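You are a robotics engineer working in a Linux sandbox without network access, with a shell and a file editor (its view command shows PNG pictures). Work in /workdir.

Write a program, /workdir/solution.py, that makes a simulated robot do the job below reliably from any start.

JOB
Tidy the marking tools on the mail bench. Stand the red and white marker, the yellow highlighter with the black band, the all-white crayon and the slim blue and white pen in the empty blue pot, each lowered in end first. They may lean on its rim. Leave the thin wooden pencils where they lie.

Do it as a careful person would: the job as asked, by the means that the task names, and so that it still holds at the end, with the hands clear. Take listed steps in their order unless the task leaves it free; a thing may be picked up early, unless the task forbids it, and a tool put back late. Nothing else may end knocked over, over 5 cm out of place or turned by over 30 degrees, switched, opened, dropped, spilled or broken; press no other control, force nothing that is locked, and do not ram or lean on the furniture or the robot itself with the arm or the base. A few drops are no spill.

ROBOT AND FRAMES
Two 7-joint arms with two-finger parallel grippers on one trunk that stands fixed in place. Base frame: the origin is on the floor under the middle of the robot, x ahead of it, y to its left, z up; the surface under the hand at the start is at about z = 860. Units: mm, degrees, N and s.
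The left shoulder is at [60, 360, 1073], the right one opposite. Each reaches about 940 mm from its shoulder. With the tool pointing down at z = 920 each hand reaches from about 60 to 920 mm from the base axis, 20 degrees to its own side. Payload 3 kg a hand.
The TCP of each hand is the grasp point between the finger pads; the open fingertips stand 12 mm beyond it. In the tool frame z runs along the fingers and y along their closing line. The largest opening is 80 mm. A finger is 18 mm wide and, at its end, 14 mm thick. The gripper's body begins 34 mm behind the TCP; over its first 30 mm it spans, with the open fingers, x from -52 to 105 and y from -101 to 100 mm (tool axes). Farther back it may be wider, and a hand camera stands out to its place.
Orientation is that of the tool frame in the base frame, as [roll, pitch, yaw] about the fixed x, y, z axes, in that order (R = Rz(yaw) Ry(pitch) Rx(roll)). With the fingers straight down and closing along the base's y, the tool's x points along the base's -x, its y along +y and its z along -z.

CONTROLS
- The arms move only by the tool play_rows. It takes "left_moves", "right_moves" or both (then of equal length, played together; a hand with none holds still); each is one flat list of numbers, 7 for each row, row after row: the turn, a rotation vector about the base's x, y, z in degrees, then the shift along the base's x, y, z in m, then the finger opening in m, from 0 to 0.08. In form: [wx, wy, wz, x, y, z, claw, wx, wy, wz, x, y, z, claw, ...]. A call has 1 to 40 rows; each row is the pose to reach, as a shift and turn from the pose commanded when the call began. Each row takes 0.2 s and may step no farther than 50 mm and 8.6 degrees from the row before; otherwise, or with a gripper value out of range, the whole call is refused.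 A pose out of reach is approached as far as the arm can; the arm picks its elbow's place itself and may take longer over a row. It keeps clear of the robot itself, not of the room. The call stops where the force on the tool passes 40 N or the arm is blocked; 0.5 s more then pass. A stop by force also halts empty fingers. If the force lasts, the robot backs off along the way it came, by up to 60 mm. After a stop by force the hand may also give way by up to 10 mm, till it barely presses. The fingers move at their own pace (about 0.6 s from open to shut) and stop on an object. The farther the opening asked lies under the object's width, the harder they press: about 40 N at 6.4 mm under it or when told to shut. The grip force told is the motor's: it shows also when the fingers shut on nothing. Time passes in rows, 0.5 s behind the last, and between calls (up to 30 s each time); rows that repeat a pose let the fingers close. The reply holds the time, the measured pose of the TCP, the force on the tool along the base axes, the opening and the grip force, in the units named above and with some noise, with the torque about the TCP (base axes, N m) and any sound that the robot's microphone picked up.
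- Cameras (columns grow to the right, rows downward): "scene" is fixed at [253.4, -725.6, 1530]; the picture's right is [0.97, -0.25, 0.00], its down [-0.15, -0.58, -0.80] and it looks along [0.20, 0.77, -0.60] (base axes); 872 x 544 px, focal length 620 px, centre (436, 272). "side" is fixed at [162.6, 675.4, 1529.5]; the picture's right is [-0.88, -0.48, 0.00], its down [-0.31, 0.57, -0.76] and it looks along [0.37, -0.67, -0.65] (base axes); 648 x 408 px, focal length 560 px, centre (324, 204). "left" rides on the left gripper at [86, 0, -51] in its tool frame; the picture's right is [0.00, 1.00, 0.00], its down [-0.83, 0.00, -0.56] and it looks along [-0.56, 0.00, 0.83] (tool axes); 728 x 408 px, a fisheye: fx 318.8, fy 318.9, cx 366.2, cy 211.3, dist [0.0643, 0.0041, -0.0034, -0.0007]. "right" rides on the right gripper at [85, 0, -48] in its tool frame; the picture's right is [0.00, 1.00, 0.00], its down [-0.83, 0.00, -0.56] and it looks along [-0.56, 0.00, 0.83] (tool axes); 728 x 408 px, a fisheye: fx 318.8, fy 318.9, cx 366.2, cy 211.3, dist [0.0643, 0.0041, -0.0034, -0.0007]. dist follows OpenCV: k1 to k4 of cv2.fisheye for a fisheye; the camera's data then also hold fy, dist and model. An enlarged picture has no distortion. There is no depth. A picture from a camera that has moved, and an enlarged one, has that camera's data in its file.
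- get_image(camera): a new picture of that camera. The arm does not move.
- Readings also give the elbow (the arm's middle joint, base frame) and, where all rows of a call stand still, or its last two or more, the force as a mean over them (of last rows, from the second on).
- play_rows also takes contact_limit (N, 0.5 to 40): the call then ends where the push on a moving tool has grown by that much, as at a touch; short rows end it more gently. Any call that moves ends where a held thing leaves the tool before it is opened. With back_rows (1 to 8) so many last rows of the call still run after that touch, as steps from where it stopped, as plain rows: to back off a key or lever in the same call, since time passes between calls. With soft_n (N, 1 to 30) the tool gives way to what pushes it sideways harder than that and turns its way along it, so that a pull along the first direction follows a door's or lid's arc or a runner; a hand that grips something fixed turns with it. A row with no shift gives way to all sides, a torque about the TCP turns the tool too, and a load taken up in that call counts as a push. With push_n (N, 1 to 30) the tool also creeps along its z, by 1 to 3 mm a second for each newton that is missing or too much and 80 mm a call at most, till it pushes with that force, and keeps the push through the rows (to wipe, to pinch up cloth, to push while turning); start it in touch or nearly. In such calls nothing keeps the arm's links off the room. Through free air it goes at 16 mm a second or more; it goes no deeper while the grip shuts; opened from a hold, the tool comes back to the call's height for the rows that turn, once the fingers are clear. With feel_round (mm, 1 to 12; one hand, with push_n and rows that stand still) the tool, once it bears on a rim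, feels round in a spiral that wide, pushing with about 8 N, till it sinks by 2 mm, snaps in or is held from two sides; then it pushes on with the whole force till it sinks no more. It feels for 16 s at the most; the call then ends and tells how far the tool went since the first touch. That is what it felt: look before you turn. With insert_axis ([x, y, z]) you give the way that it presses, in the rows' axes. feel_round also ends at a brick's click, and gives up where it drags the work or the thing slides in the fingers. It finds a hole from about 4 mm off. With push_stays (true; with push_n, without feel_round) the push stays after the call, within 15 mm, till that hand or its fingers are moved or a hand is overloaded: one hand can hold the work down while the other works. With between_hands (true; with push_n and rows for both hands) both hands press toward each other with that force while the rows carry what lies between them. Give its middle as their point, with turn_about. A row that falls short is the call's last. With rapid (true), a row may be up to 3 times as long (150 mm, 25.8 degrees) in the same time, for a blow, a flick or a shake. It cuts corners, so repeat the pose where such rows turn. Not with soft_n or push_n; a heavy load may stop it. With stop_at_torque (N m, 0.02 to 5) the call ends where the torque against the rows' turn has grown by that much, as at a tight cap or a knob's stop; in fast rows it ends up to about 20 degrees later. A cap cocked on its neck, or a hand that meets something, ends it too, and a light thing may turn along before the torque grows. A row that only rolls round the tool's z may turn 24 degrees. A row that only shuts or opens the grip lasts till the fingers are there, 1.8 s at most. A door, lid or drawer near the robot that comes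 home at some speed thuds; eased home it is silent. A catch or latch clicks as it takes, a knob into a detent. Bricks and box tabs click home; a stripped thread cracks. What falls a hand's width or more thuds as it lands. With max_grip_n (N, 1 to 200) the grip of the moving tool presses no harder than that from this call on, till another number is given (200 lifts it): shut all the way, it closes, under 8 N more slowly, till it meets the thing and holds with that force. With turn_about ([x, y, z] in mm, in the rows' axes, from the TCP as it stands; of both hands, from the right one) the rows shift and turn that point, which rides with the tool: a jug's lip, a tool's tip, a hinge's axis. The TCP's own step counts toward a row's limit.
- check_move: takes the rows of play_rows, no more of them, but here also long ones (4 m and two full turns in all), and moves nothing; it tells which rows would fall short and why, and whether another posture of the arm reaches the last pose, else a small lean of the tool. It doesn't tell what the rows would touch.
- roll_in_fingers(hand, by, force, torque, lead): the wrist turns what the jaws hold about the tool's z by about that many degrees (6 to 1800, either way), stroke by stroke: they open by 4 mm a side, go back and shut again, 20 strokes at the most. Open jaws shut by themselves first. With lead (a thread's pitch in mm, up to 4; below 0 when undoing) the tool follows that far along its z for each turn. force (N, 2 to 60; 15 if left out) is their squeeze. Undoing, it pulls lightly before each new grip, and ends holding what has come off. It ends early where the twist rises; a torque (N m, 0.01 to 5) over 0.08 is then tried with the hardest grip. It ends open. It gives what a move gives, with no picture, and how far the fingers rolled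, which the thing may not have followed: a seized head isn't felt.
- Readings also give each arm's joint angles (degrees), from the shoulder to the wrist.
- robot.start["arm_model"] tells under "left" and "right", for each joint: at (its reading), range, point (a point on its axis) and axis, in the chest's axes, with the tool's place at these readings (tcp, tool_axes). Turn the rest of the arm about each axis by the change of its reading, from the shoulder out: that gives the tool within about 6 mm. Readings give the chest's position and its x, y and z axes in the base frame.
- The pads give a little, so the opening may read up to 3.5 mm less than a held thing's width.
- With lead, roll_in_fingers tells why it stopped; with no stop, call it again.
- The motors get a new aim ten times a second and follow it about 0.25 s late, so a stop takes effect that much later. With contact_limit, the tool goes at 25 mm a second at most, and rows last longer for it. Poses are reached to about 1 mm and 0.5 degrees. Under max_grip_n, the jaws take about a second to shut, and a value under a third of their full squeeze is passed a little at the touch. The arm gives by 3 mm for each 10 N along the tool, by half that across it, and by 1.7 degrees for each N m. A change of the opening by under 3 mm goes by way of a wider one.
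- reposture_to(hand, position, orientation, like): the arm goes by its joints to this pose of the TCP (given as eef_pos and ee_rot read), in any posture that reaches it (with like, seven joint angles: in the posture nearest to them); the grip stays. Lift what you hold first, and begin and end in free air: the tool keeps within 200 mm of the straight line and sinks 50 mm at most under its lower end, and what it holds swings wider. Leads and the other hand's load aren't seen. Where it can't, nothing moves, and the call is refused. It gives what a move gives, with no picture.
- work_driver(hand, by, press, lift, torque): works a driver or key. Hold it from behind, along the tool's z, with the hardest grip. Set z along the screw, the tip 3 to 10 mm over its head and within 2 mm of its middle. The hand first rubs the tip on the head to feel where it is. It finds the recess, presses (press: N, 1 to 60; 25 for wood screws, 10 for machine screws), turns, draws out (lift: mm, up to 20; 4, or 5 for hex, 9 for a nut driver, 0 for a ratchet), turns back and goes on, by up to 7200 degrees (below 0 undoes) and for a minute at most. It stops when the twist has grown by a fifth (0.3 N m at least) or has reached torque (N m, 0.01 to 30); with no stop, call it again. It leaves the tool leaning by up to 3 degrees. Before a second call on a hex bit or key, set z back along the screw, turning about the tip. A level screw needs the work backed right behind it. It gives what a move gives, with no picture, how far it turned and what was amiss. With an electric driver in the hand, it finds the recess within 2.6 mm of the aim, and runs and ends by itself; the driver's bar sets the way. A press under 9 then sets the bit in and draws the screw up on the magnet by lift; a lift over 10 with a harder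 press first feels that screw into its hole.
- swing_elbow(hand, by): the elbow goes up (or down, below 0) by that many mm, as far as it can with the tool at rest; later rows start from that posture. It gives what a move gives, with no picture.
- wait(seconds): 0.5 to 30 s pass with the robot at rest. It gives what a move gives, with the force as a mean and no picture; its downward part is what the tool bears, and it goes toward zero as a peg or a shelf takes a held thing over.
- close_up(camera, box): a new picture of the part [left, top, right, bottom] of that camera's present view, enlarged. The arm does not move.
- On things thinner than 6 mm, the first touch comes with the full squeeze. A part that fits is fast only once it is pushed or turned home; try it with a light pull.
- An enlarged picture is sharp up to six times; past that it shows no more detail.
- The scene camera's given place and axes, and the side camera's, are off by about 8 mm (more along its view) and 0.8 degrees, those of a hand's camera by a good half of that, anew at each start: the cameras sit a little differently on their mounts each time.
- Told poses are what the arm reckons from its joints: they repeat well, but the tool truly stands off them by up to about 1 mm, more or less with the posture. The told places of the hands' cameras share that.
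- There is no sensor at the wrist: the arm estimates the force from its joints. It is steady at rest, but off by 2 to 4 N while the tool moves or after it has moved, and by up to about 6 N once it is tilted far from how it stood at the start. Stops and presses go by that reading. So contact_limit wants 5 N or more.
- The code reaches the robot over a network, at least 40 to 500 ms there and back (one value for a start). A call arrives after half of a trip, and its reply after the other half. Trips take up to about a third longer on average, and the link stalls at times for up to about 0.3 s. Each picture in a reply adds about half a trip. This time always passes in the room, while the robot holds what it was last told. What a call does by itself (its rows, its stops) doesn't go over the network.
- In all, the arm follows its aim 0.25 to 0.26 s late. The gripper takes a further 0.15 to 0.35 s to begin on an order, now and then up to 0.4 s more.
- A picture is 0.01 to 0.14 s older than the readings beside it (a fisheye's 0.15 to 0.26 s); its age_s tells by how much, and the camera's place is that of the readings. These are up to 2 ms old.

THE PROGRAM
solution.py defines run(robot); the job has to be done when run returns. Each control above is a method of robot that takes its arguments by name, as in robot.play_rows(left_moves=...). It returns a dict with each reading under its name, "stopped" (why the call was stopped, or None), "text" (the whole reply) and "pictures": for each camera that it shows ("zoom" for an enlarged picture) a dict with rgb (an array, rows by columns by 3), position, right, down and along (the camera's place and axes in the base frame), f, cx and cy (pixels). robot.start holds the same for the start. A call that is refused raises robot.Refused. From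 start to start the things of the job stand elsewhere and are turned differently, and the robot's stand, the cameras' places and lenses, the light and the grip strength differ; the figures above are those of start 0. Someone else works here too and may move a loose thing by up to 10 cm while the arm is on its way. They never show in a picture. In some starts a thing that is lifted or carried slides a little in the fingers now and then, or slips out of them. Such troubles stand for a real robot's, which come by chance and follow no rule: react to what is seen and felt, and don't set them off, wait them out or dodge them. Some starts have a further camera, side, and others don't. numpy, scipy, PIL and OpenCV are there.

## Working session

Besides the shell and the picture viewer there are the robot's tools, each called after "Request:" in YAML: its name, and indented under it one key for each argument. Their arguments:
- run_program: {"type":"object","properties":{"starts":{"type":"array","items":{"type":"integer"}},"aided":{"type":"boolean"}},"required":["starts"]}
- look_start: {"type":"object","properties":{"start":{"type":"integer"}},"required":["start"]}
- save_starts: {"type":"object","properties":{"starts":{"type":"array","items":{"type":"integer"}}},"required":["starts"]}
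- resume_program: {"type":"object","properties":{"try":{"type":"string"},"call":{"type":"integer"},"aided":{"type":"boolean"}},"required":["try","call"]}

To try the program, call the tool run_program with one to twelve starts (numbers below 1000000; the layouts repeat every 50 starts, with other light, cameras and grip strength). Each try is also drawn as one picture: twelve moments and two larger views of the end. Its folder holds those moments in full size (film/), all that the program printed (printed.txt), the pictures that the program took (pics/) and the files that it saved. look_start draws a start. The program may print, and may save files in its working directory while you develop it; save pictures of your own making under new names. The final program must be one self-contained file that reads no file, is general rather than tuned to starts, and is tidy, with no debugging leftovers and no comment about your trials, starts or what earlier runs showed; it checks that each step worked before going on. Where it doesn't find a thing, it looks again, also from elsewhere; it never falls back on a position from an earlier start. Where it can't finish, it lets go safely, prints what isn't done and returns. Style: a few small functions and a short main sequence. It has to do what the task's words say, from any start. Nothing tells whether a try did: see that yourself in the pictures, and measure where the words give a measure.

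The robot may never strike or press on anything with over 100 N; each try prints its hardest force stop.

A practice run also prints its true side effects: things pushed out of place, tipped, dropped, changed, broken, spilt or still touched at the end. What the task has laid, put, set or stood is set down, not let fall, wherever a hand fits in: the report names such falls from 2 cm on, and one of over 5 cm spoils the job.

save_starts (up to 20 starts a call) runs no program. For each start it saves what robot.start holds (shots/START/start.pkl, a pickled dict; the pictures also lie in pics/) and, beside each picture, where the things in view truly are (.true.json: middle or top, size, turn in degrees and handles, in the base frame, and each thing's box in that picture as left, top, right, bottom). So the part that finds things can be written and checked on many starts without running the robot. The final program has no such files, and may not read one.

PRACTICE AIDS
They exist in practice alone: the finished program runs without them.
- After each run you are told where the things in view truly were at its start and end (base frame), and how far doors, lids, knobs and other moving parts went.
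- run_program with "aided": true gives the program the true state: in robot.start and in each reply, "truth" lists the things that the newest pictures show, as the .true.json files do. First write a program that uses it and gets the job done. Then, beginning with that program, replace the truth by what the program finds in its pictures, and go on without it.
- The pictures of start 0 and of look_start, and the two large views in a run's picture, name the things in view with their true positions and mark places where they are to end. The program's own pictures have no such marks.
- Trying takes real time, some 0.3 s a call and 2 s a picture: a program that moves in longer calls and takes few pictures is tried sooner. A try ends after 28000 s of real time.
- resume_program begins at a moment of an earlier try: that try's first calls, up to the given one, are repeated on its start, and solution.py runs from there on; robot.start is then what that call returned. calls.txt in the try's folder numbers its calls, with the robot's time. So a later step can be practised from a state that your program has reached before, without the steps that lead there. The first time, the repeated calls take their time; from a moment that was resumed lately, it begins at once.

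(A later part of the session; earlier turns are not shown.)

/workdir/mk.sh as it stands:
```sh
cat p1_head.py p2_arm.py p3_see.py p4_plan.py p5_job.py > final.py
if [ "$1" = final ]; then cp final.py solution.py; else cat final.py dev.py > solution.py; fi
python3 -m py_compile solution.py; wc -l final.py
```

Request:
run_program:
  starts: [20,21,22,23,24,25,26,27,28,29,30,31]

```text
start 20: the program ran to its end; ended at 433 s after 181 calls; force stops 0; side effects: none; picture: runs/014_start20/film.png
truly, at the start (base frame, mm): marker middle [437.0, -187.0, 868.0], turned 27.0 degrees; pencil pot middle [445.0, 5.0, 905.0], turned 179.0 degrees; highlighter middle [316.0, 63.0, 867.0], turned -96.0 degrees; lumber crayon middle [449.0, 140.0, 867.0], turned -177.0 degrees; pen middle [435.0, 234.0, 864.0], turned -24.0 degrees; sample parcel middle [600.0, -230.0, 895.0], turned -88.0 degrees; postal scale tare key middle [679.0, -285.0, 888.0], slid to -0.0 (shut 0.0, open 3.0); postage meter clear key middle [819.0, -387.0, 978.0], slid to -0.0 (shut 0.0, open 3.0); postal scale middle [772.0, -230.0, 882.0], turned -90.0 degrees; postage meter zero key middle [819.0, -414.0, 978.0], slid to -0.0 (shut 0.0, open 3.0); postage meter seven key middle [846.0, -387.0, 978.0], slid to -0.0 (shut 0.0, open 3.0); postage meter eight key middle [846.0, -414.0, 978.0], slid to -0.0 (shut 0.0, open 3.0); postage meter enter key middle [819.0, -441.0, 978.0], slid to -0.0 (shut 0.0, open 3.0); postage meter four key middle [873.0, -387.0, 978.0], slid to -0.0 (shut 0.0, open 3.0); postage meter nine key middle [846.0, -441.0, 978.0], slid to -0.0 (shut 0.0, open 3.0); postage meter five key middle [873.0, -414.0, 978.0], slid to -0.0 (shut 0.0,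 open 3.0)
truly, at the end (base frame, mm): marker middle [428.0, 0.0, 931.0], turned 4.0 degrees; pencil pot middle [445.0, 5.0, 905.0], turned 179.0 degrees; highlighter middle [455.0, -11.0, 932.0], turned -82.0 degrees; lumber crayon middle [455.0, 24.0, 921.0], turned 140.0 degrees; pen middle [435.0, 24.0, 931.0], turned 129.0 degrees; contract middle [425.0, -660.0, 862.0], turned 177.0 degrees; sealed letter middle [607.0, -523.0, 870.0], turned -88.0 degrees; sealed letter middle [607.0, -519.0, 866.0], turned -90.0 degrees; sealed letter middle [607.0, -515.0, 862.0], turned -92.0 degrees; sign in a laminating pouch middle [620.0, 425.0, 861.0], turned -179.0 degrees
truly, parts that move: postal scale tare key slides from 0 (shut) to 3 (open) mm: -0 at the start, -0 to -0 on the way, -0 at the end; postage meter clear key slides from 0 (shut) to 3 (open) mm: -0 at the start, -0 to -0 on the way, -0 at the end; postage meter zero key slides from 0 (shut) to 3 (open) mm: -0 at the start, -0 to -0 on the way, -0 at the end; postage meter seven key slides from 0 (shut) to 3 (open) mm: -0 at the start, -0 to -0 on the way, -0 at the end; postage meter eight key slides from 0 (shut) to 3 (open) mm: -0 at the start, -0 to -0 on the way, -0 at the end; postage meter enter key slides from 0 (shut) to 3 (open) mm: -0 at the start, -0 to -0 on the way, -0 at the end; postage meter four key slides from 0 (shut) to 3 (open) mm: -0 at the start, -0 to -0 on the way, -0 at the end; postage meter nine key slides from 0 (shut) to 3 (open) mm: -0 at the start, -0 to -0 on the way, -0 at the end

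start 21: the program ran to its end; ended at 838 s after 344 calls; force stops 0; side effects: none; picture: runs/014_start21/film.png
truly, at the start (base frame, mm): marker middle [717.0, -258.0, 868.0], turned 132.0 degrees; pencil pot middle [744.0, -28.0, 905.0], turned 7.0 degrees; highlighter middle [722.0, -446.0, 867.0], turned 123.0 degrees; lumber crayon middle [750.0, 322.0, 867.0], turned -143.0 degrees; pen middle [585.0, 426.0, 864.0], turned -103.0 degrees; sign in a laminating pouch middle [870.0, 375.0, 861.0], turned -179.0 degrees; sign in a laminating pouch middle [870.0, 235.0, 860.0], turned 178.0 degrees
truly, at the end (base frame, mm): marker middle [745.0, -45.0, 931.0], turned -37.0 degrees; pencil pot middle [744.0, -28.0, 905.0], turned 7.0 degrees; highlighter middle [758.0, -22.0, 929.0], turned 59.0 degrees; lumber crayon middle [738.0, -6.0, 921.0], turned 77.0 degrees; pen middle [725.0, -36.0, 927.0], turned -93.0 degrees
truly, parts that move: postal scale tare key slides from 0 (shut) to 3 (open) mm: -0 at the start, -0 to -0 on the way, -0 at the end; combs drawer slides from 0 (shut) to 368 (open) mm: 0 at the start, 0 to 0 on the way, 0 at the end; postage meter clear key slides from 0 (shut) to 3 (open) mm: -0 at the start, -0 to -0 on the way, -0 at the end; staples drawer slides from 0 (shut) to 368 (open) mm: 0 at the start, 0 to 0 on the way, 0 at the end; heavy stapler lever turns from 0 (shut) to 24 (open) degrees: -0 at the start, -0 to -0 on the way, -0 at the end; staple driver slides from -1 (shut) to 13 (open) mm: 0 at the start, 0 to 0 on the way, 0 at the end; postage meter zero key slides from 0 (shut) to 3 (open) mm: -0 at the start, -0 to -0 on the way, -0 at the end; postage meter enter key slides from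 0 (shut) to 3 (open) mm: -0 at the start, -0 to -0 on the way, -0 at the end

start 22: the program ran to its end; ended at 437 s after 180 calls; force stops 0; side effects: none; picture: runs/014_start22/film.png
truly, at the start (base frame, mm): marker middle [440.0, -44.0, 868.0], turned 134.0 degrees; pencil pot middle [301.0, -25.0, 905.0], turned 9.0 degrees; highlighter middle [396.0, -450.0, 867.0], turned -158.0 degrees; lumber crayon middle [434.0, 160.0, 867.0], turned -21.0 degrees; pen middle [339.0, 292.0, 864.0], turned 142.0 degrees; sample parcel middle [550.0, -330.0, 895.0], turned -88.0 degrees; postal scale tare key middle [629.0, -385.0, 888.0], slid to -0.0 (shut 0.0, open 3.0); hole punch lever middle [828.0, 230.0, 1051.0], turned to -0.0 degrees (shut 0.0, open 36.0); heavy stapler lever middle [808.0, 23.0, 1043.0], turned to -0.0 degrees (shut 0.0, open 24.0); postal scale middle [722.0, -330.0, 882.0], turned -90.0 degrees; sign in a laminating pouch middle [570.0, 185.0, 860.0], turned 178.0 degrees; postage meter clear key middle [769.0, -487.0, 978.0], slid to -0.0 (shut 0.0, open 3.0); sign in a laminating pouch middle [570.0, 325.0, 861.0], turned -179.0 degrees
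truly, at the end (base frame, mm): marker middle [282.0, -25.0, 931.0], turned -122.0 degrees; pencil pot middle [301.0, -25.0, 905.0], turned 9.0 degrees; highlighter middle [309.0, -32.0, 931.0], turned 58.0 degrees; lumber crayon middle [300.0, -11.0, 921.0], turned 83.0 degrees; pen middle [286.0, -6.0, 932.0], turned -77.0 degrees; sample parcel middle [550.0, -330.0, 895.0], turned -88.0 degrees; bid middle [375.0, 670.0, 862.0], turned -176.0 degrees; sealed letter middle [557.0, -623.0, 870.0], turned -88.0 degrees; sealed letter middle [557.0, -619.0, 866.0], turned -90.0 degrees; postal scale tare key middle [629.0, -385.0, 888.0], slid to -0.0 (shut 0.0, open 3.0); sealed letter middle [557.0, -615.0, 862.0], turned -92.0 degrees; sign in a laminating pouch middle [570.0, 325.0, 861.0], turned -179.0 degrees
truly, parts that move: postal scale tare key slides from 0 (shut) to 3 (open) mm: -0 at the start, -0 to -0 on the way, -0 at the end; hole punch lever turns from 0 (shut) to 36 (open) degrees: -0 at the start, -0 to -0 on the way, -0 at the end; heavy stapler lever turns from 0 (shut) to 24 (open) degrees: -0 at the start, -0 to -0 on the way, -0 at the end; postage meter clear key slides from 0 (shut) to 3 (open) mm: -0 at the start, -0 to -0 on the way, -0 at the end; laminator power switch turns from -12 (shut) to 12 (open) degrees: -12 at the start, -12 to -12 on the way, -12 at the end; staple driver slides from -1 (shut) to 13 (open) mm: 0 at the start, 0 to 0 on the way, 0 at the end; punch pins slides from -1 (shut) to 14 (open) mm: 0 at the start, 0 to 0 on the way, 0 at the end; postage meter zero key slides from 0 (shut) to 3 (open) mm: -0 at the start, -0 to -0 on the way, -0 at the end

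start 23: the program ran to its end; ended at 1132 s after 481 calls; force stops 0; side effects: none; picture: runs/014_start23/film.png
truly, at the start (base frame, mm): marker middle [456.0, -67.0, 868.0], turned 104.0 degrees; pencil pot middle [456.0, 63.0, 905.0], turned 57.0 degrees; highlighter middle [517.0, -171.0, 867.0], turned -4.0 degrees; lumber crayon middle [394.0, 231.0, 867.0], turned -50.0 degrees; pen middle [559.0, 183.0, 864.0], turned 69.0 degrees; sample parcel middle [650.0, -180.0, 895.0], turned -88.0 degrees; postal scale tare key middle [729.0, -235.0, 888.0], slid to -0.0 (shut 0.0, open 3.0); postage meter clear key middle [869.0, -337.0, 978.0], slid to -0.0 (shut 0.0, open 3.0); postal scale middle [822.0, -180.0, 882.0], turned -90.0 degrees; postage meter zero key middle [869.0, -364.0, 978.0], slid to -0.0 (shut 0.0, open 3.0); sign in a laminating pouch middle [670.0, 335.0, 860.0], turned 178.0 degrees; postage meter seven key middle [896.0, -337.0, 978.0], slid to -0.0 (shut 0.0, open 3.0); postage meter enter key middle [869.0, -391.0, 978.0], slid to -0.0 (shut 0.0, open 3.0); postage meter eight key middle [896.0, -364.0, 978.0], slid to -0.0 (shut 0.0, open 3.0); postage meter four key middle [923.0, -337.0, 978.0], slid to -0.0 (shut 0.0, open 3.0); postage meter nine key middle [896.0, -391.0, 978.0], slid to -0.0 (shut 0.0, open 3.0)
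truly, at the end (base frame, mm): marker middle [438.0, 62.0, 931.0], turned 116.0 degrees; pencil pot middle [456.0, 63.0, 905.0], turned 57.0 degrees; highlighter middle [471.0, 49.0, 931.0], turned 158.0 degrees; lumber crayon middle [475.0, 72.0, 922.0], turned 32.0 degrees; pen middle [437.0, 75.0, 931.0], turned -177.0 degrees; contract middle [475.0, -610.0, 862.0], turned 177.0 degrees
truly, parts that move: postal scale tare key slides from 0 (shut) to 3 (open) mm: -0 at the start, -0 to -0 on the way, -0 at the end; postage meter clear key slides from 0 (shut) to 3 (open) mm: -0 at the start, -0 to -0 on the way, -0 at the end; postage meter zero key slides from 0 (shut) to 3 (open) mm: -0 at the start, -0 to -0 on the way, -0 at the end; postage meter seven key slides from 0 (shut) to 3 (open) mm: -0 at the start, -0 to -0 on the way, -0 at the end; postage meter enter key slides from 0 (shut) to 3 (open) mm: -0 at the start, -0 to -0 on the way, -0 at the end; postage meter eight key slides from 0 (shut) to 3 (open) mm: -0 at the start, -0 to -0 on the way, -0 at the end; postage meter four key slides from 0 (shut) to 3 (open) mm: -0 at the start, -0 to -0 on the way, -0 at the end; postage meter nine key slides from 0 (shut) to 3 (open) mm: -0 at the start, -0 to -0 on the way, -0 at the end

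start 24: the program ran to its end; ended at 460 s after 182 calls; force stops 0; side effects: none; picture: runs/014_start24/film.png
truly, at the start (base frame, mm): marker middle [321.0, 9.0, 868.0], turned 62.0 degrees; pencil pot middle [461.0, 202.0, 905.0], turned 23.0 degrees; highlighter middle [355.0, -256.0, 867.0], turned -40.0 degrees; lumber crayon middle [536.0, 100.0, 867.0], turned 159.0 degrees; pen middle [453.0, 323.0, 864.0], turned -126.0 degrees; sample parcel middle [600.0, -230.0, 895.0], turned -88.0 degrees; postal scale tare key middle [679.0, -285.0, 888.0], slid to -0.0 (shut 0.0, open 3.0); sign in a laminating pouch middle [620.0, 425.0, 861.0], turned -179.0 degrees; hole punch lever middle [878.0, 330.0, 1051.0], turned to -0.0 degrees (shut 0.0, open 36.0); postal scale middle [772.0, -230.0, 882.0], turned -90.0 degrees; sign in a laminating pouch middle [620.0, 285.0, 860.0], turned 178.0 degrees; postage meter clear key middle [819.0, -387.0, 978.0], slid to -0.0 (shut 0.0, open 3.0); postage meter seven key middle [846.0, -387.0, 978.0], slid to -0.0 (shut 0.0, open 3.0); heavy stapler lever middle [858.0, 123.0, 1043.0], turned to -0.0 degrees (shut 0.0, open 24.0); postage meter zero key middle [819.0, -414.0, 978.0], slid to -0.0 (shut 0.0, open 3.0); postage meter four key middle [873.0, -387.0, 978.0], slid to -0.0 (shut 0.0, open 3.0)
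truly, at the end (base frame, mm): marker middle [449.0, 187.0, 932.0], turned -75.0 degrees; pencil pot middle [461.0, 202.0, 905.0], turned 23.0 degrees; highlighter middle [475.0, 185.0, 932.0], turned -180.0 degrees; lumber crayon middle [472.0, 220.0, 921.0], turned 160.0 degrees; pen middle [442.0, 200.0, 928.0], turned 44.0 degrees; contract middle [425.0, -660.0, 862.0], turned 177.0 degrees; sealed letter middle [607.0, -523.0, 870.0], turned -88.0 degrees; sealed letter middle [607.0, -519.0, 866.0], turned -90.0 degrees; sealed letter middle [607.0, -515.0, 862.0], turned -92.0 degrees; bid middle [425.0, 770.0, 862.0], turned -176.0 degrees
truly, parts that move: postal scale tare key slides from 0 (shut) to 3 (open) mm: -0 at the start, -0 to -0 on the way, -0 at the end; hole punch lever turns from 0 (shut) to 36 (open) degrees: -0 at the start, -0 to -0 on the way, -0 at the end; postage meter clear key slides from 0 (shut) to 3 (open) mm: -0 at the start, -0 to -0 on the way, -0 at the end; postage meter seven key slides from 0 (shut) to 3 (open) mm: -0 at the start, -0 to -0 on the way, -0 at the end; heavy stapler lever turns from 0 (shut) to 24 (open) degrees: -0 at the start, -0 to -0 on the way, -0 at the end; postage meter zero key slides from 0 (shut) to 3 (open) mm: -0 at the start, -0 to -0 on the way, -0 at the end; postage meter four key slides from 0 (shut) to 3 (open) mm: -0 at the start, -0 to -0 on the way, -0 at the end; laminator power switch turns from -12 (shut) to 12 (open) degrees: -12 at the start, -12 to -12 on the way, -12 at the end

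start 25: the program ran to its end; ended at 624 s after 234 calls; force stops 0; side effects: none; picture: runs/014_start25/film.png
truly, at the start (base frame, mm): marker middle [478.0, -89.0, 868.0], turned -1.0 degrees; pencil pot middle [266.0, 26.0, 905.0], turned 9.0 degrees; highlighter middle [391.0, -238.0, 867.0], turned -152.0 degrees; lumber crayon middle [444.0, 296.0, 867.0], turned 129.0 degrees; pen middle [305.0, 147.0, 864.0], turned 78.0 degrees; sample parcel middle [550.0, -280.0, 895.0], turned -88.0 degrees; postal scale tare key middle [629.0, -335.0, 888.0], slid to -0.0 (shut 0.0, open 3.0); sign in a laminating pouch middle [570.0, 235.0, 860.0], turned 178.0 degrees; postal scale middle [722.0, -280.0, 882.0], turned -90.0 degrees; postage meter clear key middle [769.0, -437.0, 978.0], slid to -0.0 (shut 0.0, open 3.0); postage meter seven key middle [796.0, -437.0, 978.0], slid to -0.0 (shut 0.0, open 3.0); postage meter zero key middle [769.0, -464.0, 978.0], slid to -0.0 (shut 0.0, open 3.0); sign in a laminating pouch middle [570.0, 375.0, 861.0], turned -179.0 degrees; postage meter four key middle [823.0, -437.0, 978.0], slid to -0.0 (shut 0.0, open 3.0); postage meter eight key middle [796.0, -464.0, 978.0], slid to -0.0 (shut 0.0, open 3.0); postage meter enter key middle [769.0, -491.0, 978.0], slid to -0.0 (shut 0.0, open 3.0)
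truly, at the end (base frame, mm): marker middle [254.0, 21.0, 931.0], turned -168.0 degrees; pencil pot middle [266.0, 26.0, 905.0], turned 9.0 degrees; highlighter middle [286.0, 22.0, 931.0], turned -10.0 degrees; lumber crayon middle [275.0, 43.0, 921.0], turned 140.0 degrees; pen middle [244.0, 37.0, 931.0], turned 172.0 degrees; sealed letter middle [557.0, -573.0, 870.0], turned -88.0 degrees; sealed letter middle [557.0, -569.0, 866.0], turned -90.0 degrees; sealed letter middle [557.0, -565.0, 862.0], turned -92.0 degrees; sample parcel middle [550.0, -280.0, 895.0], turned -88.0 degrees; sign in a laminating pouch middle [570.0, 375.0, 861.0], turned -179.0 degrees; contract middle [375.0, -710.0, 862.0], turned 177.0 degrees; postal scale tare key middle [629.0, -335.0, 888.0], slid to -0.0 (shut 0.0, open 3.0); bid middle [375.0, 720.0, 862.0], turned -176.0 degrees; postage meter power switch middle [758.0, -555.0, 979.0], turned to 12.0 degrees (shut -12.0, open 12.0)
truly, parts that move: postal scale tare key slides from 0 (shut) to 3 (open) mm: -0 at the start, -0 to -0 on the way, -0 at the end; postage meter clear key slides from 0 (shut) to 3 (open) mm: -0 at the start, -0 to -0 on the way, -0 at the end; postage meter seven key slides from 0 (shut) to 3 (open) mm: -0 at the start, -0 to -0 on the way, -0 at the end; postage meter zero key slides from 0 (shut) to 3 (open) mm: -0 at the start, -0 to -0 on the way, -0 at the end; postage meter four key slides from 0 (shut) to 3 (open) mm: -0 at the start, -0 to -0 on the way, -0 at the end; postage meter eight key slides from 0 (shut) to 3 (open) mm: -0 at the start, -0 to -0 on the way, -0 at the end; postage meter enter key slides from 0 (shut) to 3 (open) mm: -0 at the start, -0 to -0 on the way,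 -0 at the end; hole punch lever turns from 0 (shut) to 36 (open) degrees: -0 at the start, -0 to -0 on the way, -0 at the end

start 26: the program ran to its end; ended at 921 s after 342 calls; force stops 0; side effects: none; picture: runs/014_start26/film.png
truly, at the start (base frame, mm): marker middle [449.0, -97.0, 868.0], turned -36.0 degrees; pencil pot middle [454.0, 49.0, 905.0], turned 172.0 degrees; highlighter middle [381.0, -220.0, 867.0], turned 20.0 degrees; lumber crayon middle [277.0, 176.0, 867.0], turned 67.0 degrees; pen middle [382.0, 182.0, 864.0], turned -70.0 degrees; hole punch lever middle [828.0, 330.0, 1051.0], turned to -0.0 degrees (shut 0.0, open 36.0); sample parcel middle [550.0, -230.0, 895.0], turned -88.0 degrees; heavy stapler lever middle [808.0, 123.0, 1043.0], turned to -0.0 degrees (shut 0.0, open 24.0); postal scale tare key middle [629.0, -285.0, 888.0], slid to -0.0 (shut 0.0, open 3.0); sign in a laminating pouch middle [570.0, 285.0, 860.0], turned 178.0 degrees; sign in a laminating pouch middle [570.0, 425.0, 861.0], turned -179.0 degrees; postal scale middle [722.0, -230.0, 882.0], turned -90.0 degrees; laminator power switch middle [774.0, 580.0, 952.0], turned to -12.0 degrees (shut -12.0, open 12.0); postage meter clear key middle [769.0, -387.0, 978.0], slid to -0.0 (shut 0.0, open 3.0); punch pins middle [890.0, 330.0, 923.0], slid to 0.0 (shut -1.0, open 14.0); hole punch middle [808.0, 330.0, 901.0], turned -90.0 degrees
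truly, at the end (base frame, mm): marker middle [439.0, 36.0, 932.0], turned -75.0 degrees; pencil pot middle [454.0, 49.0, 905.0], turned 172.0 degrees; highlighter middle [462.0, 47.0, 931.0], turned 175.0 degrees; lumber crayon middle [451.0, 72.0, 921.0], turned 145.0 degrees; pen middle [434.0, 61.0, 931.0], turned -18.0 degrees; sealed letter middle [557.0, -523.0, 870.0], turned -88.0 degrees; sealed letter middle [557.0, -519.0, 866.0], turned -90.0 degrees; sealed letter middle [557.0, -515.0, 862.0], turned -92.0 degrees; sign in a laminating pouch middle [570.0, 425.0, 861.0], turned -179.0 degrees; contract middle [375.0, -660.0, 862.0], turned 177.0 degrees; postage meter power switch middle [758.0, -505.0, 979.0], turned to 12.0 degrees (shut -12.0, open 12.0)
truly, parts that move: hole punch lever turns from 0 (shut) to 36 (open) degrees: -0 at the start, -0 to -0 on the way, -0 at the end; heavy stapler lever turns from 0 (shut) to 24 (open) degrees: -0 at the start, -0 to -0 on the way, -0 at the end; postal scale tare key slides from 0 (shut) to 3 (open) mm: -0 at the start, -0 to -0 on the way, -0 at the end; laminator power switch turns from -12 (shut) to 12 (open) degrees: -12 at the start, -12 to -12 on the way, -12 at the end; postage meter clear key slides from 0 (shut) to 3 (open) mm: -0 at the start, -0 to -0 on the way, -0 at the end; punch pins slides from -1 (shut) to 14 (open) mm: 0 at the start, 0 to 0 on the way, 0 at the end; staple driver slides from -1 (shut) to 13 (open) mm: 0 at the start, 0 to 0 on the way, 0 at the end; postage meter power switch turns from -12 (shut) to 12 (open) degrees: 12 at the start, 12 to 12 on the way, 12 at the end

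start 27: the program ran to its end; ended at 560 s after 228 calls; force stops 0; side effects: none; picture: runs/014_start27/film.png
truly, at the start (base frame, mm): marker middle [406.0, 55.0, 868.0], turned -48.0 degrees; pencil pot middle [294.0, -19.0, 905.0], turned 32.0 degrees; highlighter middle [370.0, -340.0, 867.0], turned -86.0 degrees; lumber crayon middle [392.0, 218.0, 867.0], turned 144.0 degrees; pen middle [383.0, 320.0, 864.0], turned -137.0 degrees; heavy stapler lever middle [808.0, 23.0, 1043.0], turned to -0.0 degrees (shut 0.0, open 24.0); sample parcel middle [550.0, -330.0, 895.0], turned -88.0 degrees; sign in a laminating pouch middle [570.0, 325.0, 861.0], turned -179.0 degrees; postal scale tare key middle [629.0, -385.0, 888.0], slid to -0.0 (shut 0.0, open 3.0); hole punch lever middle [828.0, 230.0, 1051.0], turned to -0.0 degrees (shut 0.0, open 36.0); sign in a laminating pouch middle [570.0, 185.0, 860.0], turned 178.0 degrees; postal scale middle [722.0, -330.0, 882.0], turned -90.0 degrees; postage meter clear key middle [769.0, -487.0, 978.0], slid to -0.0 (shut 0.0, open 3.0); postage meter seven key middle [796.0, -487.0, 978.0], slid to -0.0 (shut 0.0, open 3.0); postage meter zero key middle [769.0, -514.0, 978.0], slid to -0.0 (shut 0.0, open 3.0); postage meter four key middle [823.0, -487.0, 978.0], slid to -0.0 (shut 0.0, open 3.0)
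truly, at the end (base frame, mm): marker middle [276.0, -30.0, 932.0], turned -68.0 degrees; pencil pot middle [294.0, -19.0, 905.0], turned 32.0 degrees; highlighter middle [305.0, -17.0, 926.0], turned -137.0 degrees; lumber crayon middle [282.0, 0.0, 921.0], turned -180.0 degrees; pen middle [298.0, 3.0, 932.0], turned -26.0 degrees; sample parcel middle [550.0, -330.0, 895.0], turned -88.0 degrees; bid middle [375.0, 670.0, 862.0], turned -176.0 degrees; sealed letter middle [557.0, -623.0, 870.0], turned -88.0 degrees; sealed letter middle [557.0, -619.0, 866.0], turned -90.0 degrees; postal scale tare key middle [629.0, -385.0, 888.0], slid to -0.0 (shut 0.0, open 3.0); sealed letter middle [557.0, -615.0, 862.0], turned -92.0 degrees; sign in a laminating pouch middle [570.0, 325.0, 861.0], turned -179.0 degrees
truly, parts that move: heavy stapler lever turns from 0 (shut) to 24 (open) degrees: -0 at the start, -0 to -0 on the way, -0 at the end; postal scale tare key slides from 0 (shut) to 3 (open) mm: -0 at the start, -0 to -0 on the way, -0 at the end; hole punch lever turns from 0 (shut) to 36 (open) degrees: -0 at the start, -0 to -0 on the way, -0 at the end; postage meter clear key slides from 0 (shut) to 3 (open) mm: -0 at the start, -0 to -0 on the way, -0 at the end; postage meter seven key slides from 0 (shut) to 3 (open) mm: -0 at the start, -0 to -0 on the way, -0 at the end; postage meter zero key slides from 0 (shut) to 3 (open) mm: -0 at the start, -0 to -0 on the way, -0 at the end; postage meter four key slides from 0 (shut) to 3 (open) mm: -0 at the start, -0 to -0 on the way, -0 at the end; laminator power switch turns from -12 (shut) to 12 (open) degrees: -12 at the start, -12 to -12 on the way, -12 at the end

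start 28: the program ran to its end; ended at 591 s after 241 calls; force stops 0; side effects: none; picture: runs/014_start28/film.png
truly, at the start (base frame, mm): marker middle [675.0, -197.0, 868.0], turned -144.0 degrees; pencil pot middle [599.0, -73.0, 905.0], turned -78.0 degrees; highlighter middle [738.0, -274.0, 867.0], turned 176.0 degrees; lumber crayon middle [754.0, -80.0, 867.0], turned 108.0 degrees; pen middle [643.0, 279.0, 864.0], turned 120.0 degrees
truly, at the end (base frame, mm): marker middle [581.0, -72.0, 931.0], turned -101.0 degrees; pencil pot middle [599.0, -73.0, 905.0], turned -78.0 degrees; highlighter middle [606.0, -93.0, 932.0], turned 2.0 degrees; lumber crayon middle [618.0, -66.0, 921.0], turned -17.0 degrees; pen middle [583.0, -58.0, 930.0], turned -11.0 degrees
truly, parts that move: combs drawer slides from 0 (shut) to 368 (open) mm: 0 at the start, 0 to 0 on the way, 0 at the end; postal scale tare key slides from 0 (shut) to 3 (open) mm: -0 at the start, -0 to -0 on the way, -0 at the end; staples drawer slides from 0 (shut) to 368 (open) mm: 0 at the start, 0 to 0 on the way, 0 at the end; heavy stapler lever turns from 0 (shut) to 24 (open) degrees: -0 at the start, -0 to -0 on the way, -0 at the end; staple driver slides from -1 (shut) to 13 (open) mm: 0 at the start, 0 to 0 on the way, 0 at the end; hole punch lever turns from 0 (shut) to 36 (open) degrees: -0 at the start, -0 to -0 on the way, -0 at the end

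start 29: the program ran to its end; ended at 451 s after 182 calls; force stops 0; side effects: none; picture: runs/014_start29/film.png
truly, at the start (base frame, mm): marker middle [592.0, -96.0, 868.0], turned 121.0 degrees; pencil pot middle [424.0, 81.0, 905.0], turned 172.0 degrees; highlighter middle [532.0, -398.0, 867.0], turned 107.0 degrees; lumber crayon middle [447.0, -129.0, 867.0], turned -149.0 degrees; pen middle [463.0, 403.0, 864.0], turned -161.0 degrees; sign in a laminating pouch middle [670.0, 235.0, 860.0], turned 178.0 degrees; sample parcel middle [650.0, -280.0, 895.0], turned -88.0 degrees; sign in a laminating pouch middle [670.0, 375.0, 861.0], turned -179.0 degrees
truly, at the end (base frame, mm): marker middle [414.0, 65.0, 932.0], turned -68.0 degrees; pencil pot middle [424.0, 81.0, 905.0], turned 172.0 degrees; highlighter middle [437.0, 67.0, 931.0], turned 144.0 degrees; lumber crayon middle [438.0, 98.0, 921.0], turned 128.0 degrees; pen middle [403.0, 79.0, 928.0], turned 69.0 degrees; contract middle [475.0, -710.0, 862.0], turned 177.0 degrees
truly, parts that move: laminator power switch turns from -12 (shut) to 12 (open) degrees: -12 at the start, -12 to -12 on the way, -12 at the end; hole punch lever turns from 0 (shut) to 36 (open) degrees: -0 at the start, -0 to -0 on the way, -0 at the end; heavy stapler lever turns from 0 (shut) to 24 (open) degrees: -0 at the start, -0 to -0 on the way, -0 at the end; staple driver slides from -1 (shut) to 13 (open) mm: 0 at the start, 0 to 0 on the way, 0 at the end; combs drawer slides from 0 (shut) to 368 (open) mm: 0 at the start, 0 to 0 on the way, 0 at the end; postal scale tare key slides from 0 (shut) to 3 (open) mm: -0 at the start, -0 to -0 on the way, -0 at the end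; postage meter clear key slides from 0 (shut) to 3 (open) mm: -0 at the start, -0 to -0 on the way, -0 at the end; postage meter zero key slides from 0 (shut) to 3 (open) mm: -0 at the start, -0 to -0 on the way, -0 at the end

start 30: the program ran to its end; ended at 491 s after 182 calls; force stops 0; side effects: none; picture: runs/014_start30/film.png
truly, at the start (base frame, mm): marker middle [336.0, -105.0, 868.0], turned -92.0 degrees; pencil pot middle [496.0, 41.0, 905.0], turned 132.0 degrees; highlighter middle [275.0, -77.0, 867.0], turned 103.0 degrees; lumber crayon middle [468.0, 180.0, 867.0], turned -64.0 degrees; pen middle [369.0, 250.0, 864.0], turned -52.0 degrees; hole punch lever middle [827.0, 230.0, 1051.0], turned to -0.0 degrees (shut 0.0, open 36.0); sample parcel middle [550.0, -330.0, 895.0], turned -88.0 degrees; heavy stapler lever middle [808.0, 23.0, 1043.0], turned to -0.0 degrees (shut 0.0, open 24.0); sign in a laminating pouch middle [570.0, 325.0, 861.0], turned -179.0 degrees; laminator power switch middle [774.0, 480.0, 952.0], turned to -12.0 degrees (shut -12.0, open 12.0); postal scale tare key middle [629.0, -385.0, 888.0], slid to -0.0 (shut 0.0, open 3.0); sign in a laminating pouch middle [570.0, 185.0, 860.0], turned 178.0 degrees; postal scale middle [723.0, -330.0, 882.0], turned -90.0 degrees; staple driver middle [841.0, 23.0, 937.0], slid to 0.0 (shut -1.0, open 13.0); heavy stapler middle [787.0, -65.0, 915.0], turned -90.0 degrees; punch pins middle [890.0, 230.0, 923.0], slid to 0.0 (shut -1.0, open 14.0)
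truly, at the end (base frame, mm): marker middle [484.0, 26.0, 932.0], turned 103.0 degrees; pencil pot middle [496.0, 41.0, 905.0], turned 132.0 degrees; highlighter middle [509.0, 23.0, 932.0], turned 9.0 degrees; lumber crayon middle [503.0, 40.0, 921.0], turned 131.0 degrees; pen middle [479.0, 57.0, 931.0], turned 175.0 degrees; sample parcel middle [550.0, -330.0, 895.0], turned -88.0 degrees; bid middle [375.0, 670.0, 862.0], turned -176.0 degrees; sealed letter middle [557.0, -623.0, 870.0], turned -88.0 degrees; sealed letter middle [557.0, -619.0, 866.0], turned -90.0 degrees; postal scale tare key middle [629.0, -385.0, 888.0], slid to -0.0 (shut 0.0, open 3.0); sealed letter middle [557.0, -615.0, 862.0], turned -92.0 degrees; sign in a laminating pouch middle [570.0, 325.0, 861.0], turned -179.0 degrees
truly, parts that move: hole punch lever turns from 0 (shut) to 36 (open) degrees: -0 at the start, -0 to -0 on the way, -0 at the end; heavy stapler lever turns from 0 (shut) to 24 (open) degrees: -0 at the start, -0 to -0 on the way, -0 at the end; laminator power switch turns from -12 (shut) to 12 (open) degrees: -12 at the start, -12 to -12 on the way, -12 at the end; postal scale tare key slides from 0 (shut) to 3 (open) mm: -0 at the start, -0 to -0 on the way, -0 at the end; staple driver slides from -1 (shut) to 13 (open) mm: 0 at the start, 0 to 0 on the way, 0 at the end; punch pins slides from -1 (shut) to 14 (open) mm: 0 at the start, 0 to 0 on the way, 0 at the end; postage meter four key slides from 0 (shut) to 3 (open) mm: -0 at the start, -0 to -0 on the way, -0 at the end; postage meter power switch turns from -12 (shut) to 12 (open) degrees: 12 at the start, 12 to 12 on the way, 12 at the end

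start 31: the program ran to its end; ended at 428 s after 184 calls; force stops 0; side effects: none; picture: runs/014_start31/film.png
truly, at the start (base frame, mm): marker middle [413.0, -186.0, 868.0], turned -137.0 degrees; pencil pot middle [428.0, 174.0, 905.0], turned -39.0 degrees; highlighter middle [303.0, -229.0, 867.0], turned -100.0 degrees; lumber crayon middle [435.0, 294.0, 867.0], turned -98.0 degrees; pen middle [312.0, 218.0, 864.0], turned 54.0 degrees; hole punch lever middle [828.0, 280.0, 1051.0], turned to -0.0 degrees (shut 0.0, open 36.0); sample parcel middle [550.0, -280.0, 895.0], turned -88.0 degrees; sign in a laminating pouch middle [570.0, 235.0, 860.0], turned 178.0 degrees; sign in a laminating pouch middle [570.0, 375.0, 861.0], turned -179.0 degrees; heavy stapler lever middle [808.0, 73.0, 1043.0], turned to -0.0 degrees (shut 0.0, open 24.0); postal scale tare key middle [629.0, -335.0, 888.0], slid to -0.0 (shut 0.0, open 3.0); postal scale middle [722.0, -280.0, 882.0], turned -90.0 degrees; laminator power switch middle [774.0, 530.0, 952.0], turned to -12.0 degrees (shut -12.0, open 12.0); postage meter clear key middle [769.0, -437.0, 978.0], slid to -0.0 (shut 0.0, open 3.0)
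truly, at the end (base frame, mm): marker middle [411.0, 164.0, 932.0], turned -82.0 degrees; pencil pot middle [428.0, 174.0, 905.0], turned -39.0 degrees; highlighter middle [442.0, 164.0, 931.0], turned 168.0 degrees; lumber crayon middle [439.0, 185.0, 921.0], turned 147.0 degrees; pen middle [417.0, 193.0, 931.0], turned 118.0 degrees; sealed letter middle [557.0, -573.0, 870.0], turned -88.0 degrees; sealed letter middle [557.0, -569.0, 866.0], turned -90.0 degrees; sealed letter middle [557.0, -565.0, 862.0], turned -92.0 degrees; sample parcel middle [550.0, -280.0, 895.0], turned -88.0 degrees; bid middle [375.0, 720.0, 862.0], turned -176.0 degrees; sign in a laminating pouch middle [570.0, 375.0, 861.0], turned -179.0 degrees; contract middle [375.0, -710.0, 862.0], turned 177.0 degrees; postal scale tare key middle [629.0, -335.0, 888.0], slid to -0.0 (shut 0.0, open 3.0); postage meter power switch middle [758.0, -555.0, 979.0], turned to 12.0 degrees (shut -12.0, open 12.0)
truly, parts that move: hole punch lever turns from 0 (shut) to 36 (open) degrees: -0 at the start, -0 to -0 on the way, -0 at the end; heavy stapler lever turns from 0 (shut) to 24 (open) degrees: -0 at the start, -0 to -0 on the way, -0 at the end; postal scale tare key slides from 0 (shut) to 3 (open) mm: -0 at the start, -0 to -0 on the way, -0 at the end; laminator power switch turns from -12 (shut) to 12 (open) degrees: -12 at the start, -12 to -12 on the way, -12 at the end; postage meter clear key slides from 0 (shut) to 3 (open) mm: -0 at the start, -0 to -0 on the way, -0 at the end; postage meter power switch turns from -12 (shut) to 12 (open) degrees: 12 at the start, 12 to 12 on the way, 12 at the end; staple driver slides from -1 (shut) to 13 (open) mm: 0 at the start, 0 to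 0 on the way, 0 at the end; punch pins slides from -1 (shut) to 14 (open) mm: 0 at the start, 0 to 0 on the way, 0 at the end
```

```bash
cd /workdir; cp solution.py sol_v1_12of12.py; cat runs/014_*/printed.txt; cat > seq.py <<'EOF'
import sys,re
for d in sys.argv[1:]:
    s=''.join({'play_rows':'p','get_image':'g','close_up':'z','check_move':'c','reposture_to':'r'}[l.split()[3]] for l in open(d+'/calls.txt') if l[0].isdigit())
    s=re.sub('p+','p',s); s=re.sub('c+','c',s)
    s=s.replace('prpgpgpgpgprpgpgpgpgpr',' SURVEY ').replace('pzpzpzpzpr',' pot ').replace('cpzgpgpgpcpgzcpzpr',' OK ')
    print(d[5:],re.sub(' +',' ',s).replace('OK pot','OK').replace('SURVEY pot','S'))
EOF
python3 seq.py runs/014_*
```

```text
014_start20  S OK OK OK OK 
014_start21  S OK cpzgpgpr S OK cpzgpgpgpcprpr S OK cpzgpgpgpcprpr S OK 
014_start22  S OK OK OK OK 
014_start23  S cpzgpgpr S cpzgpgpgpr S OK OK cpzgpgpgpr S cpzgpgpgpr S cpzgpgpr S cpzgpgpr S OK OK 
014_start24  S OK OK OK OK 
014_start25  S OK OK cpzgpgpgpr S OK OK 
014_start26  S cpzgpgpgpr S cpzgpgpgpr S OK cpzgpgpgpr S OK OK OK 
014_start27  S cpzgpgpr S OK OK OK OK 
014_start28  S OK OK cpzgpgpgpcprpr S OK OK 
014_start29  S OK OK OK OK 
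014_start30  S OK OK OK OK 
014_start31  S OK OK OK OK 
```

View /workdir/runs/014_start23/film.png

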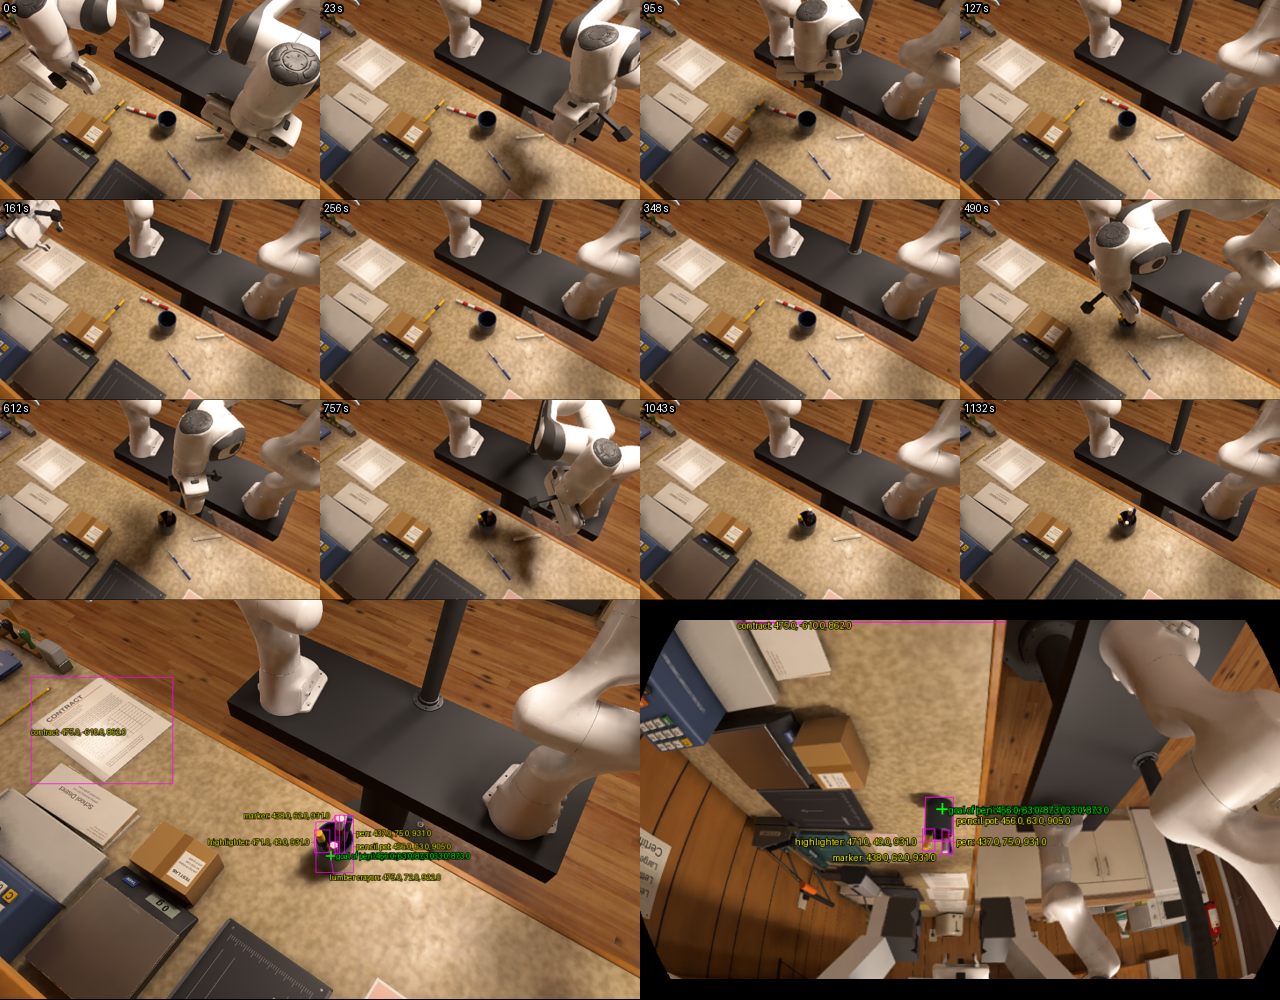

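```bash
cd /workdir && sh mk.sh
```

```text
831 final.py
```

Request:
run_program:
  starts: [21,23,26]
  aided: true

```text
start 21: the program ran to its end; ended at 681 s after 278 calls; force stops 0; side effects: none; picture: runs/015_start21/film.png
truly, at the start (base frame, mm): marker middle [717.0, -258.0, 868.0], turned 132.0 degrees; pencil pot middle [744.0, -28.0, 905.0], turned 7.0 degrees; highlighter middle [722.0, -446.0, 867.0], turned 123.0 degrees; lumber crayon middle [750.0, 322.0, 867.0], turned -143.0 degrees; pen middle [585.0, 426.0, 864.0], turned -103.0 degrees; sign in a laminating pouch middle [870.0, 375.0, 861.0], turned -179.0 degrees; sign in a laminating pouch middle [870.0, 235.0, 860.0], turned 178.0 degrees
truly, at the end (base frame, mm): marker middle [726.0, -40.0, 932.0], turned -90.0 degrees; pencil pot middle [744.0, -28.0, 905.0], turned 7.0 degrees; highlighter middle [753.0, -19.0, 927.0], turned 63.0 degrees; lumber crayon middle [733.0, -6.0, 921.0], turned 142.0 degrees; pen middle [730.0, -26.0, 932.0], turned -101.0 degrees
truly, parts that move: postal scale tare key slides from 0 (shut) to 3 (open) mm: -0 at the start, -0 to -0 on the way, -0 at the end; combs drawer slides from 0 (shut) to 368 (open) mm: 0 at the start, 0 to 0 on the way, 0 at the end; postage meter clear key slides from 0 (shut) to 3 (open) mm: -0 at the start, -0 to -0 on the way, -0 at the end; staples drawer slides from 0 (shut) to 368 (open) mm: 0 at the start, 0 to 0 on the way, 0 at the end; heavy stapler lever turns from 0 (shut) to 24 (open) degrees: -0 at the start, -0 to -0 on the way, -0 at the end; staple driver slides from -1 (shut) to 13 (open) mm: 0 at the start, 0 to 0 on the way, 0 at the end; postage meter zero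 key slides from 0 (shut) to 3 (open) mm: -0 at the start, -0 to -0 on the way, -0 at the end; postage meter enter key slides from 0 (shut) to 3 (open) mm: -0 at the start, -0 to -0 on the way, -0 at the end

start 23: the program ran to its end; ended at 413 s after 180 calls; force stops 0; side effects: none; picture: runs/015_start23/film.png
truly, at the start (base frame, mm): marker middle [456.0, -67.0, 868.0], turned 104.0 degrees; pencil pot middle [456.0, 63.0, 905.0], turned 57.0 degrees; highlighter middle [517.0, -171.0, 867.0], turned -4.0 degrees; lumber crayon middle [394.0, 231.0, 867.0], turned -50.0 degrees; pen middle [559.0, 183.0, 864.0], turned 69.0 degrees; sample parcel middle [650.0, -180.0, 895.0], turned -88.0 degrees; postal scale tare key middle [729.0, -235.0, 888.0], slid to -0.0 (shut 0.0, open 3.0); postage meter clear key middle [869.0, -337.0, 978.0], slid to -0.0 (shut 0.0, open 3.0); postal scale middle [822.0, -180.0, 882.0], turned -90.0 degrees; postage meter zero key middle [869.0, -364.0, 978.0], slid to -0.0 (shut 0.0, open 3.0); sign in a laminating pouch middle [670.0, 335.0, 860.0], turned 178.0 degrees; postage meter seven key middle [896.0, -337.0, 978.0], slid to -0.0 (shut 0.0, open 3.0); postage meter enter key middle [869.0, -391.0, 978.0], slid to -0.0 (shut 0.0, open 3.0); postage meter eight key middle [896.0, -364.0, 978.0], slid to -0.0 (shut 0.0, open 3.0); postage meter four key middle [923.0, -337.0, 978.0], slid to -0.0 (shut 0.0, open 3.0); postage meter nine key middle [896.0, -391.0, 978.0], slid to -0.0 (shut 0.0, open 3.0)
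truly, at the end (base frame, mm): marker middle [438.0, 62.0, 931.0], turned -98.0 degrees; pencil pot middle [456.0, 63.0, 905.0], turned 57.0 degrees; highlighter middle [472.0, 51.0, 931.0], turned 156.0 degrees; lumber crayon middle [463.0, 76.0, 921.0], turned 79.0 degrees; pen middle [447.0, 85.0, 932.0], turned 100.0 degrees; contract middle [475.0, -610.0, 862.0], turned 177.0 degrees
truly, parts that move: postal scale tare key slides from 0 (shut) to 3 (open) mm: -0 at the start, -0 to -0 on the way, -0 at the end; postage meter clear key slides from 0 (shut) to 3 (open) mm: -0 at the start, -0 to -0 on the way, -0 at the end; postage meter zero key slides from 0 (shut) to 3 (open) mm: -0 at the start, -0 to -0 on the way, -0 at the end; postage meter seven key slides from 0 (shut) to 3 (open) mm: -0 at the start, -0 to -0 on the way, -0 at the end; postage meter enter key slides from 0 (shut) to 3 (open) mm: -0 at the start, -0 to -0 on the way, -0 at the end; postage meter eight key slides from 0 (shut) to 3 (open) mm: -0 at the start, -0 to -0 on the way, -0 at the end; postage meter four key slides from 0 (shut) to 3 (open) mm: -0 at the start, -0 to -0 on the way, -0 at the end; postage meter nine key slides from 0 (shut) to 3 (open) mm: -0 at the start, -0 to -0 on the way, -0 at the end

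start 26: the program ran to its end; ended at 621 s after 234 calls; force stops 0; side effects: none; picture: runs/015_start26/film.png
truly, at the start (base frame, mm): marker middle [449.0, -97.0, 868.0], turned -36.0 degrees; pencil pot middle [454.0, 49.0, 905.0], turned 172.0 degrees; highlighter middle [381.0, -220.0, 867.0], turned 20.0 degrees; lumber crayon middle [277.0, 176.0, 867.0], turned 67.0 degrees; pen middle [382.0, 182.0, 864.0], turned -70.0 degrees; hole punch lever middle [828.0, 330.0, 1051.0], turned to -0.0 degrees (shut 0.0, open 36.0); sample parcel middle [550.0, -230.0, 895.0], turned -88.0 degrees; heavy stapler lever middle [808.0, 123.0, 1043.0], turned to -0.0 degrees (shut 0.0, open 24.0); postal scale tare key middle [629.0, -285.0, 888.0], slid to -0.0 (shut 0.0, open 3.0); sign in a laminating pouch middle [570.0, 285.0, 860.0], turned 178.0 degrees; sign in a laminating pouch middle [570.0, 425.0, 861.0], turned -179.0 degrees; postal scale middle [722.0, -230.0, 882.0], turned -90.0 degrees; laminator power switch middle [774.0, 580.0, 952.0], turned to -12.0 degrees (shut -12.0, open 12.0); postage meter clear key middle [769.0, -387.0, 978.0], slid to -0.0 (shut 0.0, open 3.0); punch pins middle [890.0, 330.0, 923.0], slid to 0.0 (shut -1.0, open 14.0); hole punch middle [808.0, 330.0, 901.0], turned -90.0 degrees
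truly, at the end (base frame, mm): marker middle [438.0, 44.0, 931.0], turned 8.0 degrees; pencil pot middle [454.0, 49.0, 905.0], turned 172.0 degrees; highlighter middle [461.0, 38.0, 931.0], turned -172.0 degrees; lumber crayon middle [460.0, 60.0, 921.0], turned 115.0 degrees; pen middle [438.0, 67.0, 931.0], turned -54.0 degrees; sealed letter middle [557.0, -523.0, 870.0], turned -88.0 degrees; sealed letter middle [557.0, -519.0, 866.0], turned -90.0 degrees; sealed letter middle [557.0, -515.0, 862.0], turned -92.0 degrees; sign in a laminating pouch middle [570.0, 425.0, 861.0], turned -179.0 degrees; contract middle [375.0, -660.0, 862.0], turned 177.0 degrees; postage meter power switch middle [758.0, -505.0, 979.0], turned to 12.0 degrees (shut -12.0, open 12.0)
truly, parts that move: hole punch lever turns from 0 (shut) to 36 (open) degrees: -0 at the start, -0 to -0 on the way, -0 at the end; heavy stapler lever turns from 0 (shut) to 24 (open) degrees: -0 at the start, -0 to -0 on the way, -0 at the end; postal scale tare key slides from 0 (shut) to 3 (open) mm: -0 at the start, -0 to -0 on the way, -0 at the end; laminator power switch turns from -12 (shut) to 12 (open) degrees: -12 at the start, -12 to -12 on the way, -12 at the end; postage meter clear key slides from 0 (shut) to 3 (open) mm: -0 at the start, -0 to -0 on the way, -0 at the end; punch pins slides from -1 (shut) to 14 (open) mm: 0 at the start, 0 to 0 on the way, 0 at the end; staple driver slides from -1 (shut) to 13 (open) mm: 0 at the start, 0 to 0 on the way, 0 at the end; postage meter power switch turns from -12 (shut) to 12 (open) degrees: 12 at the start, 12 to 12 on the way, 12 at the end
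```

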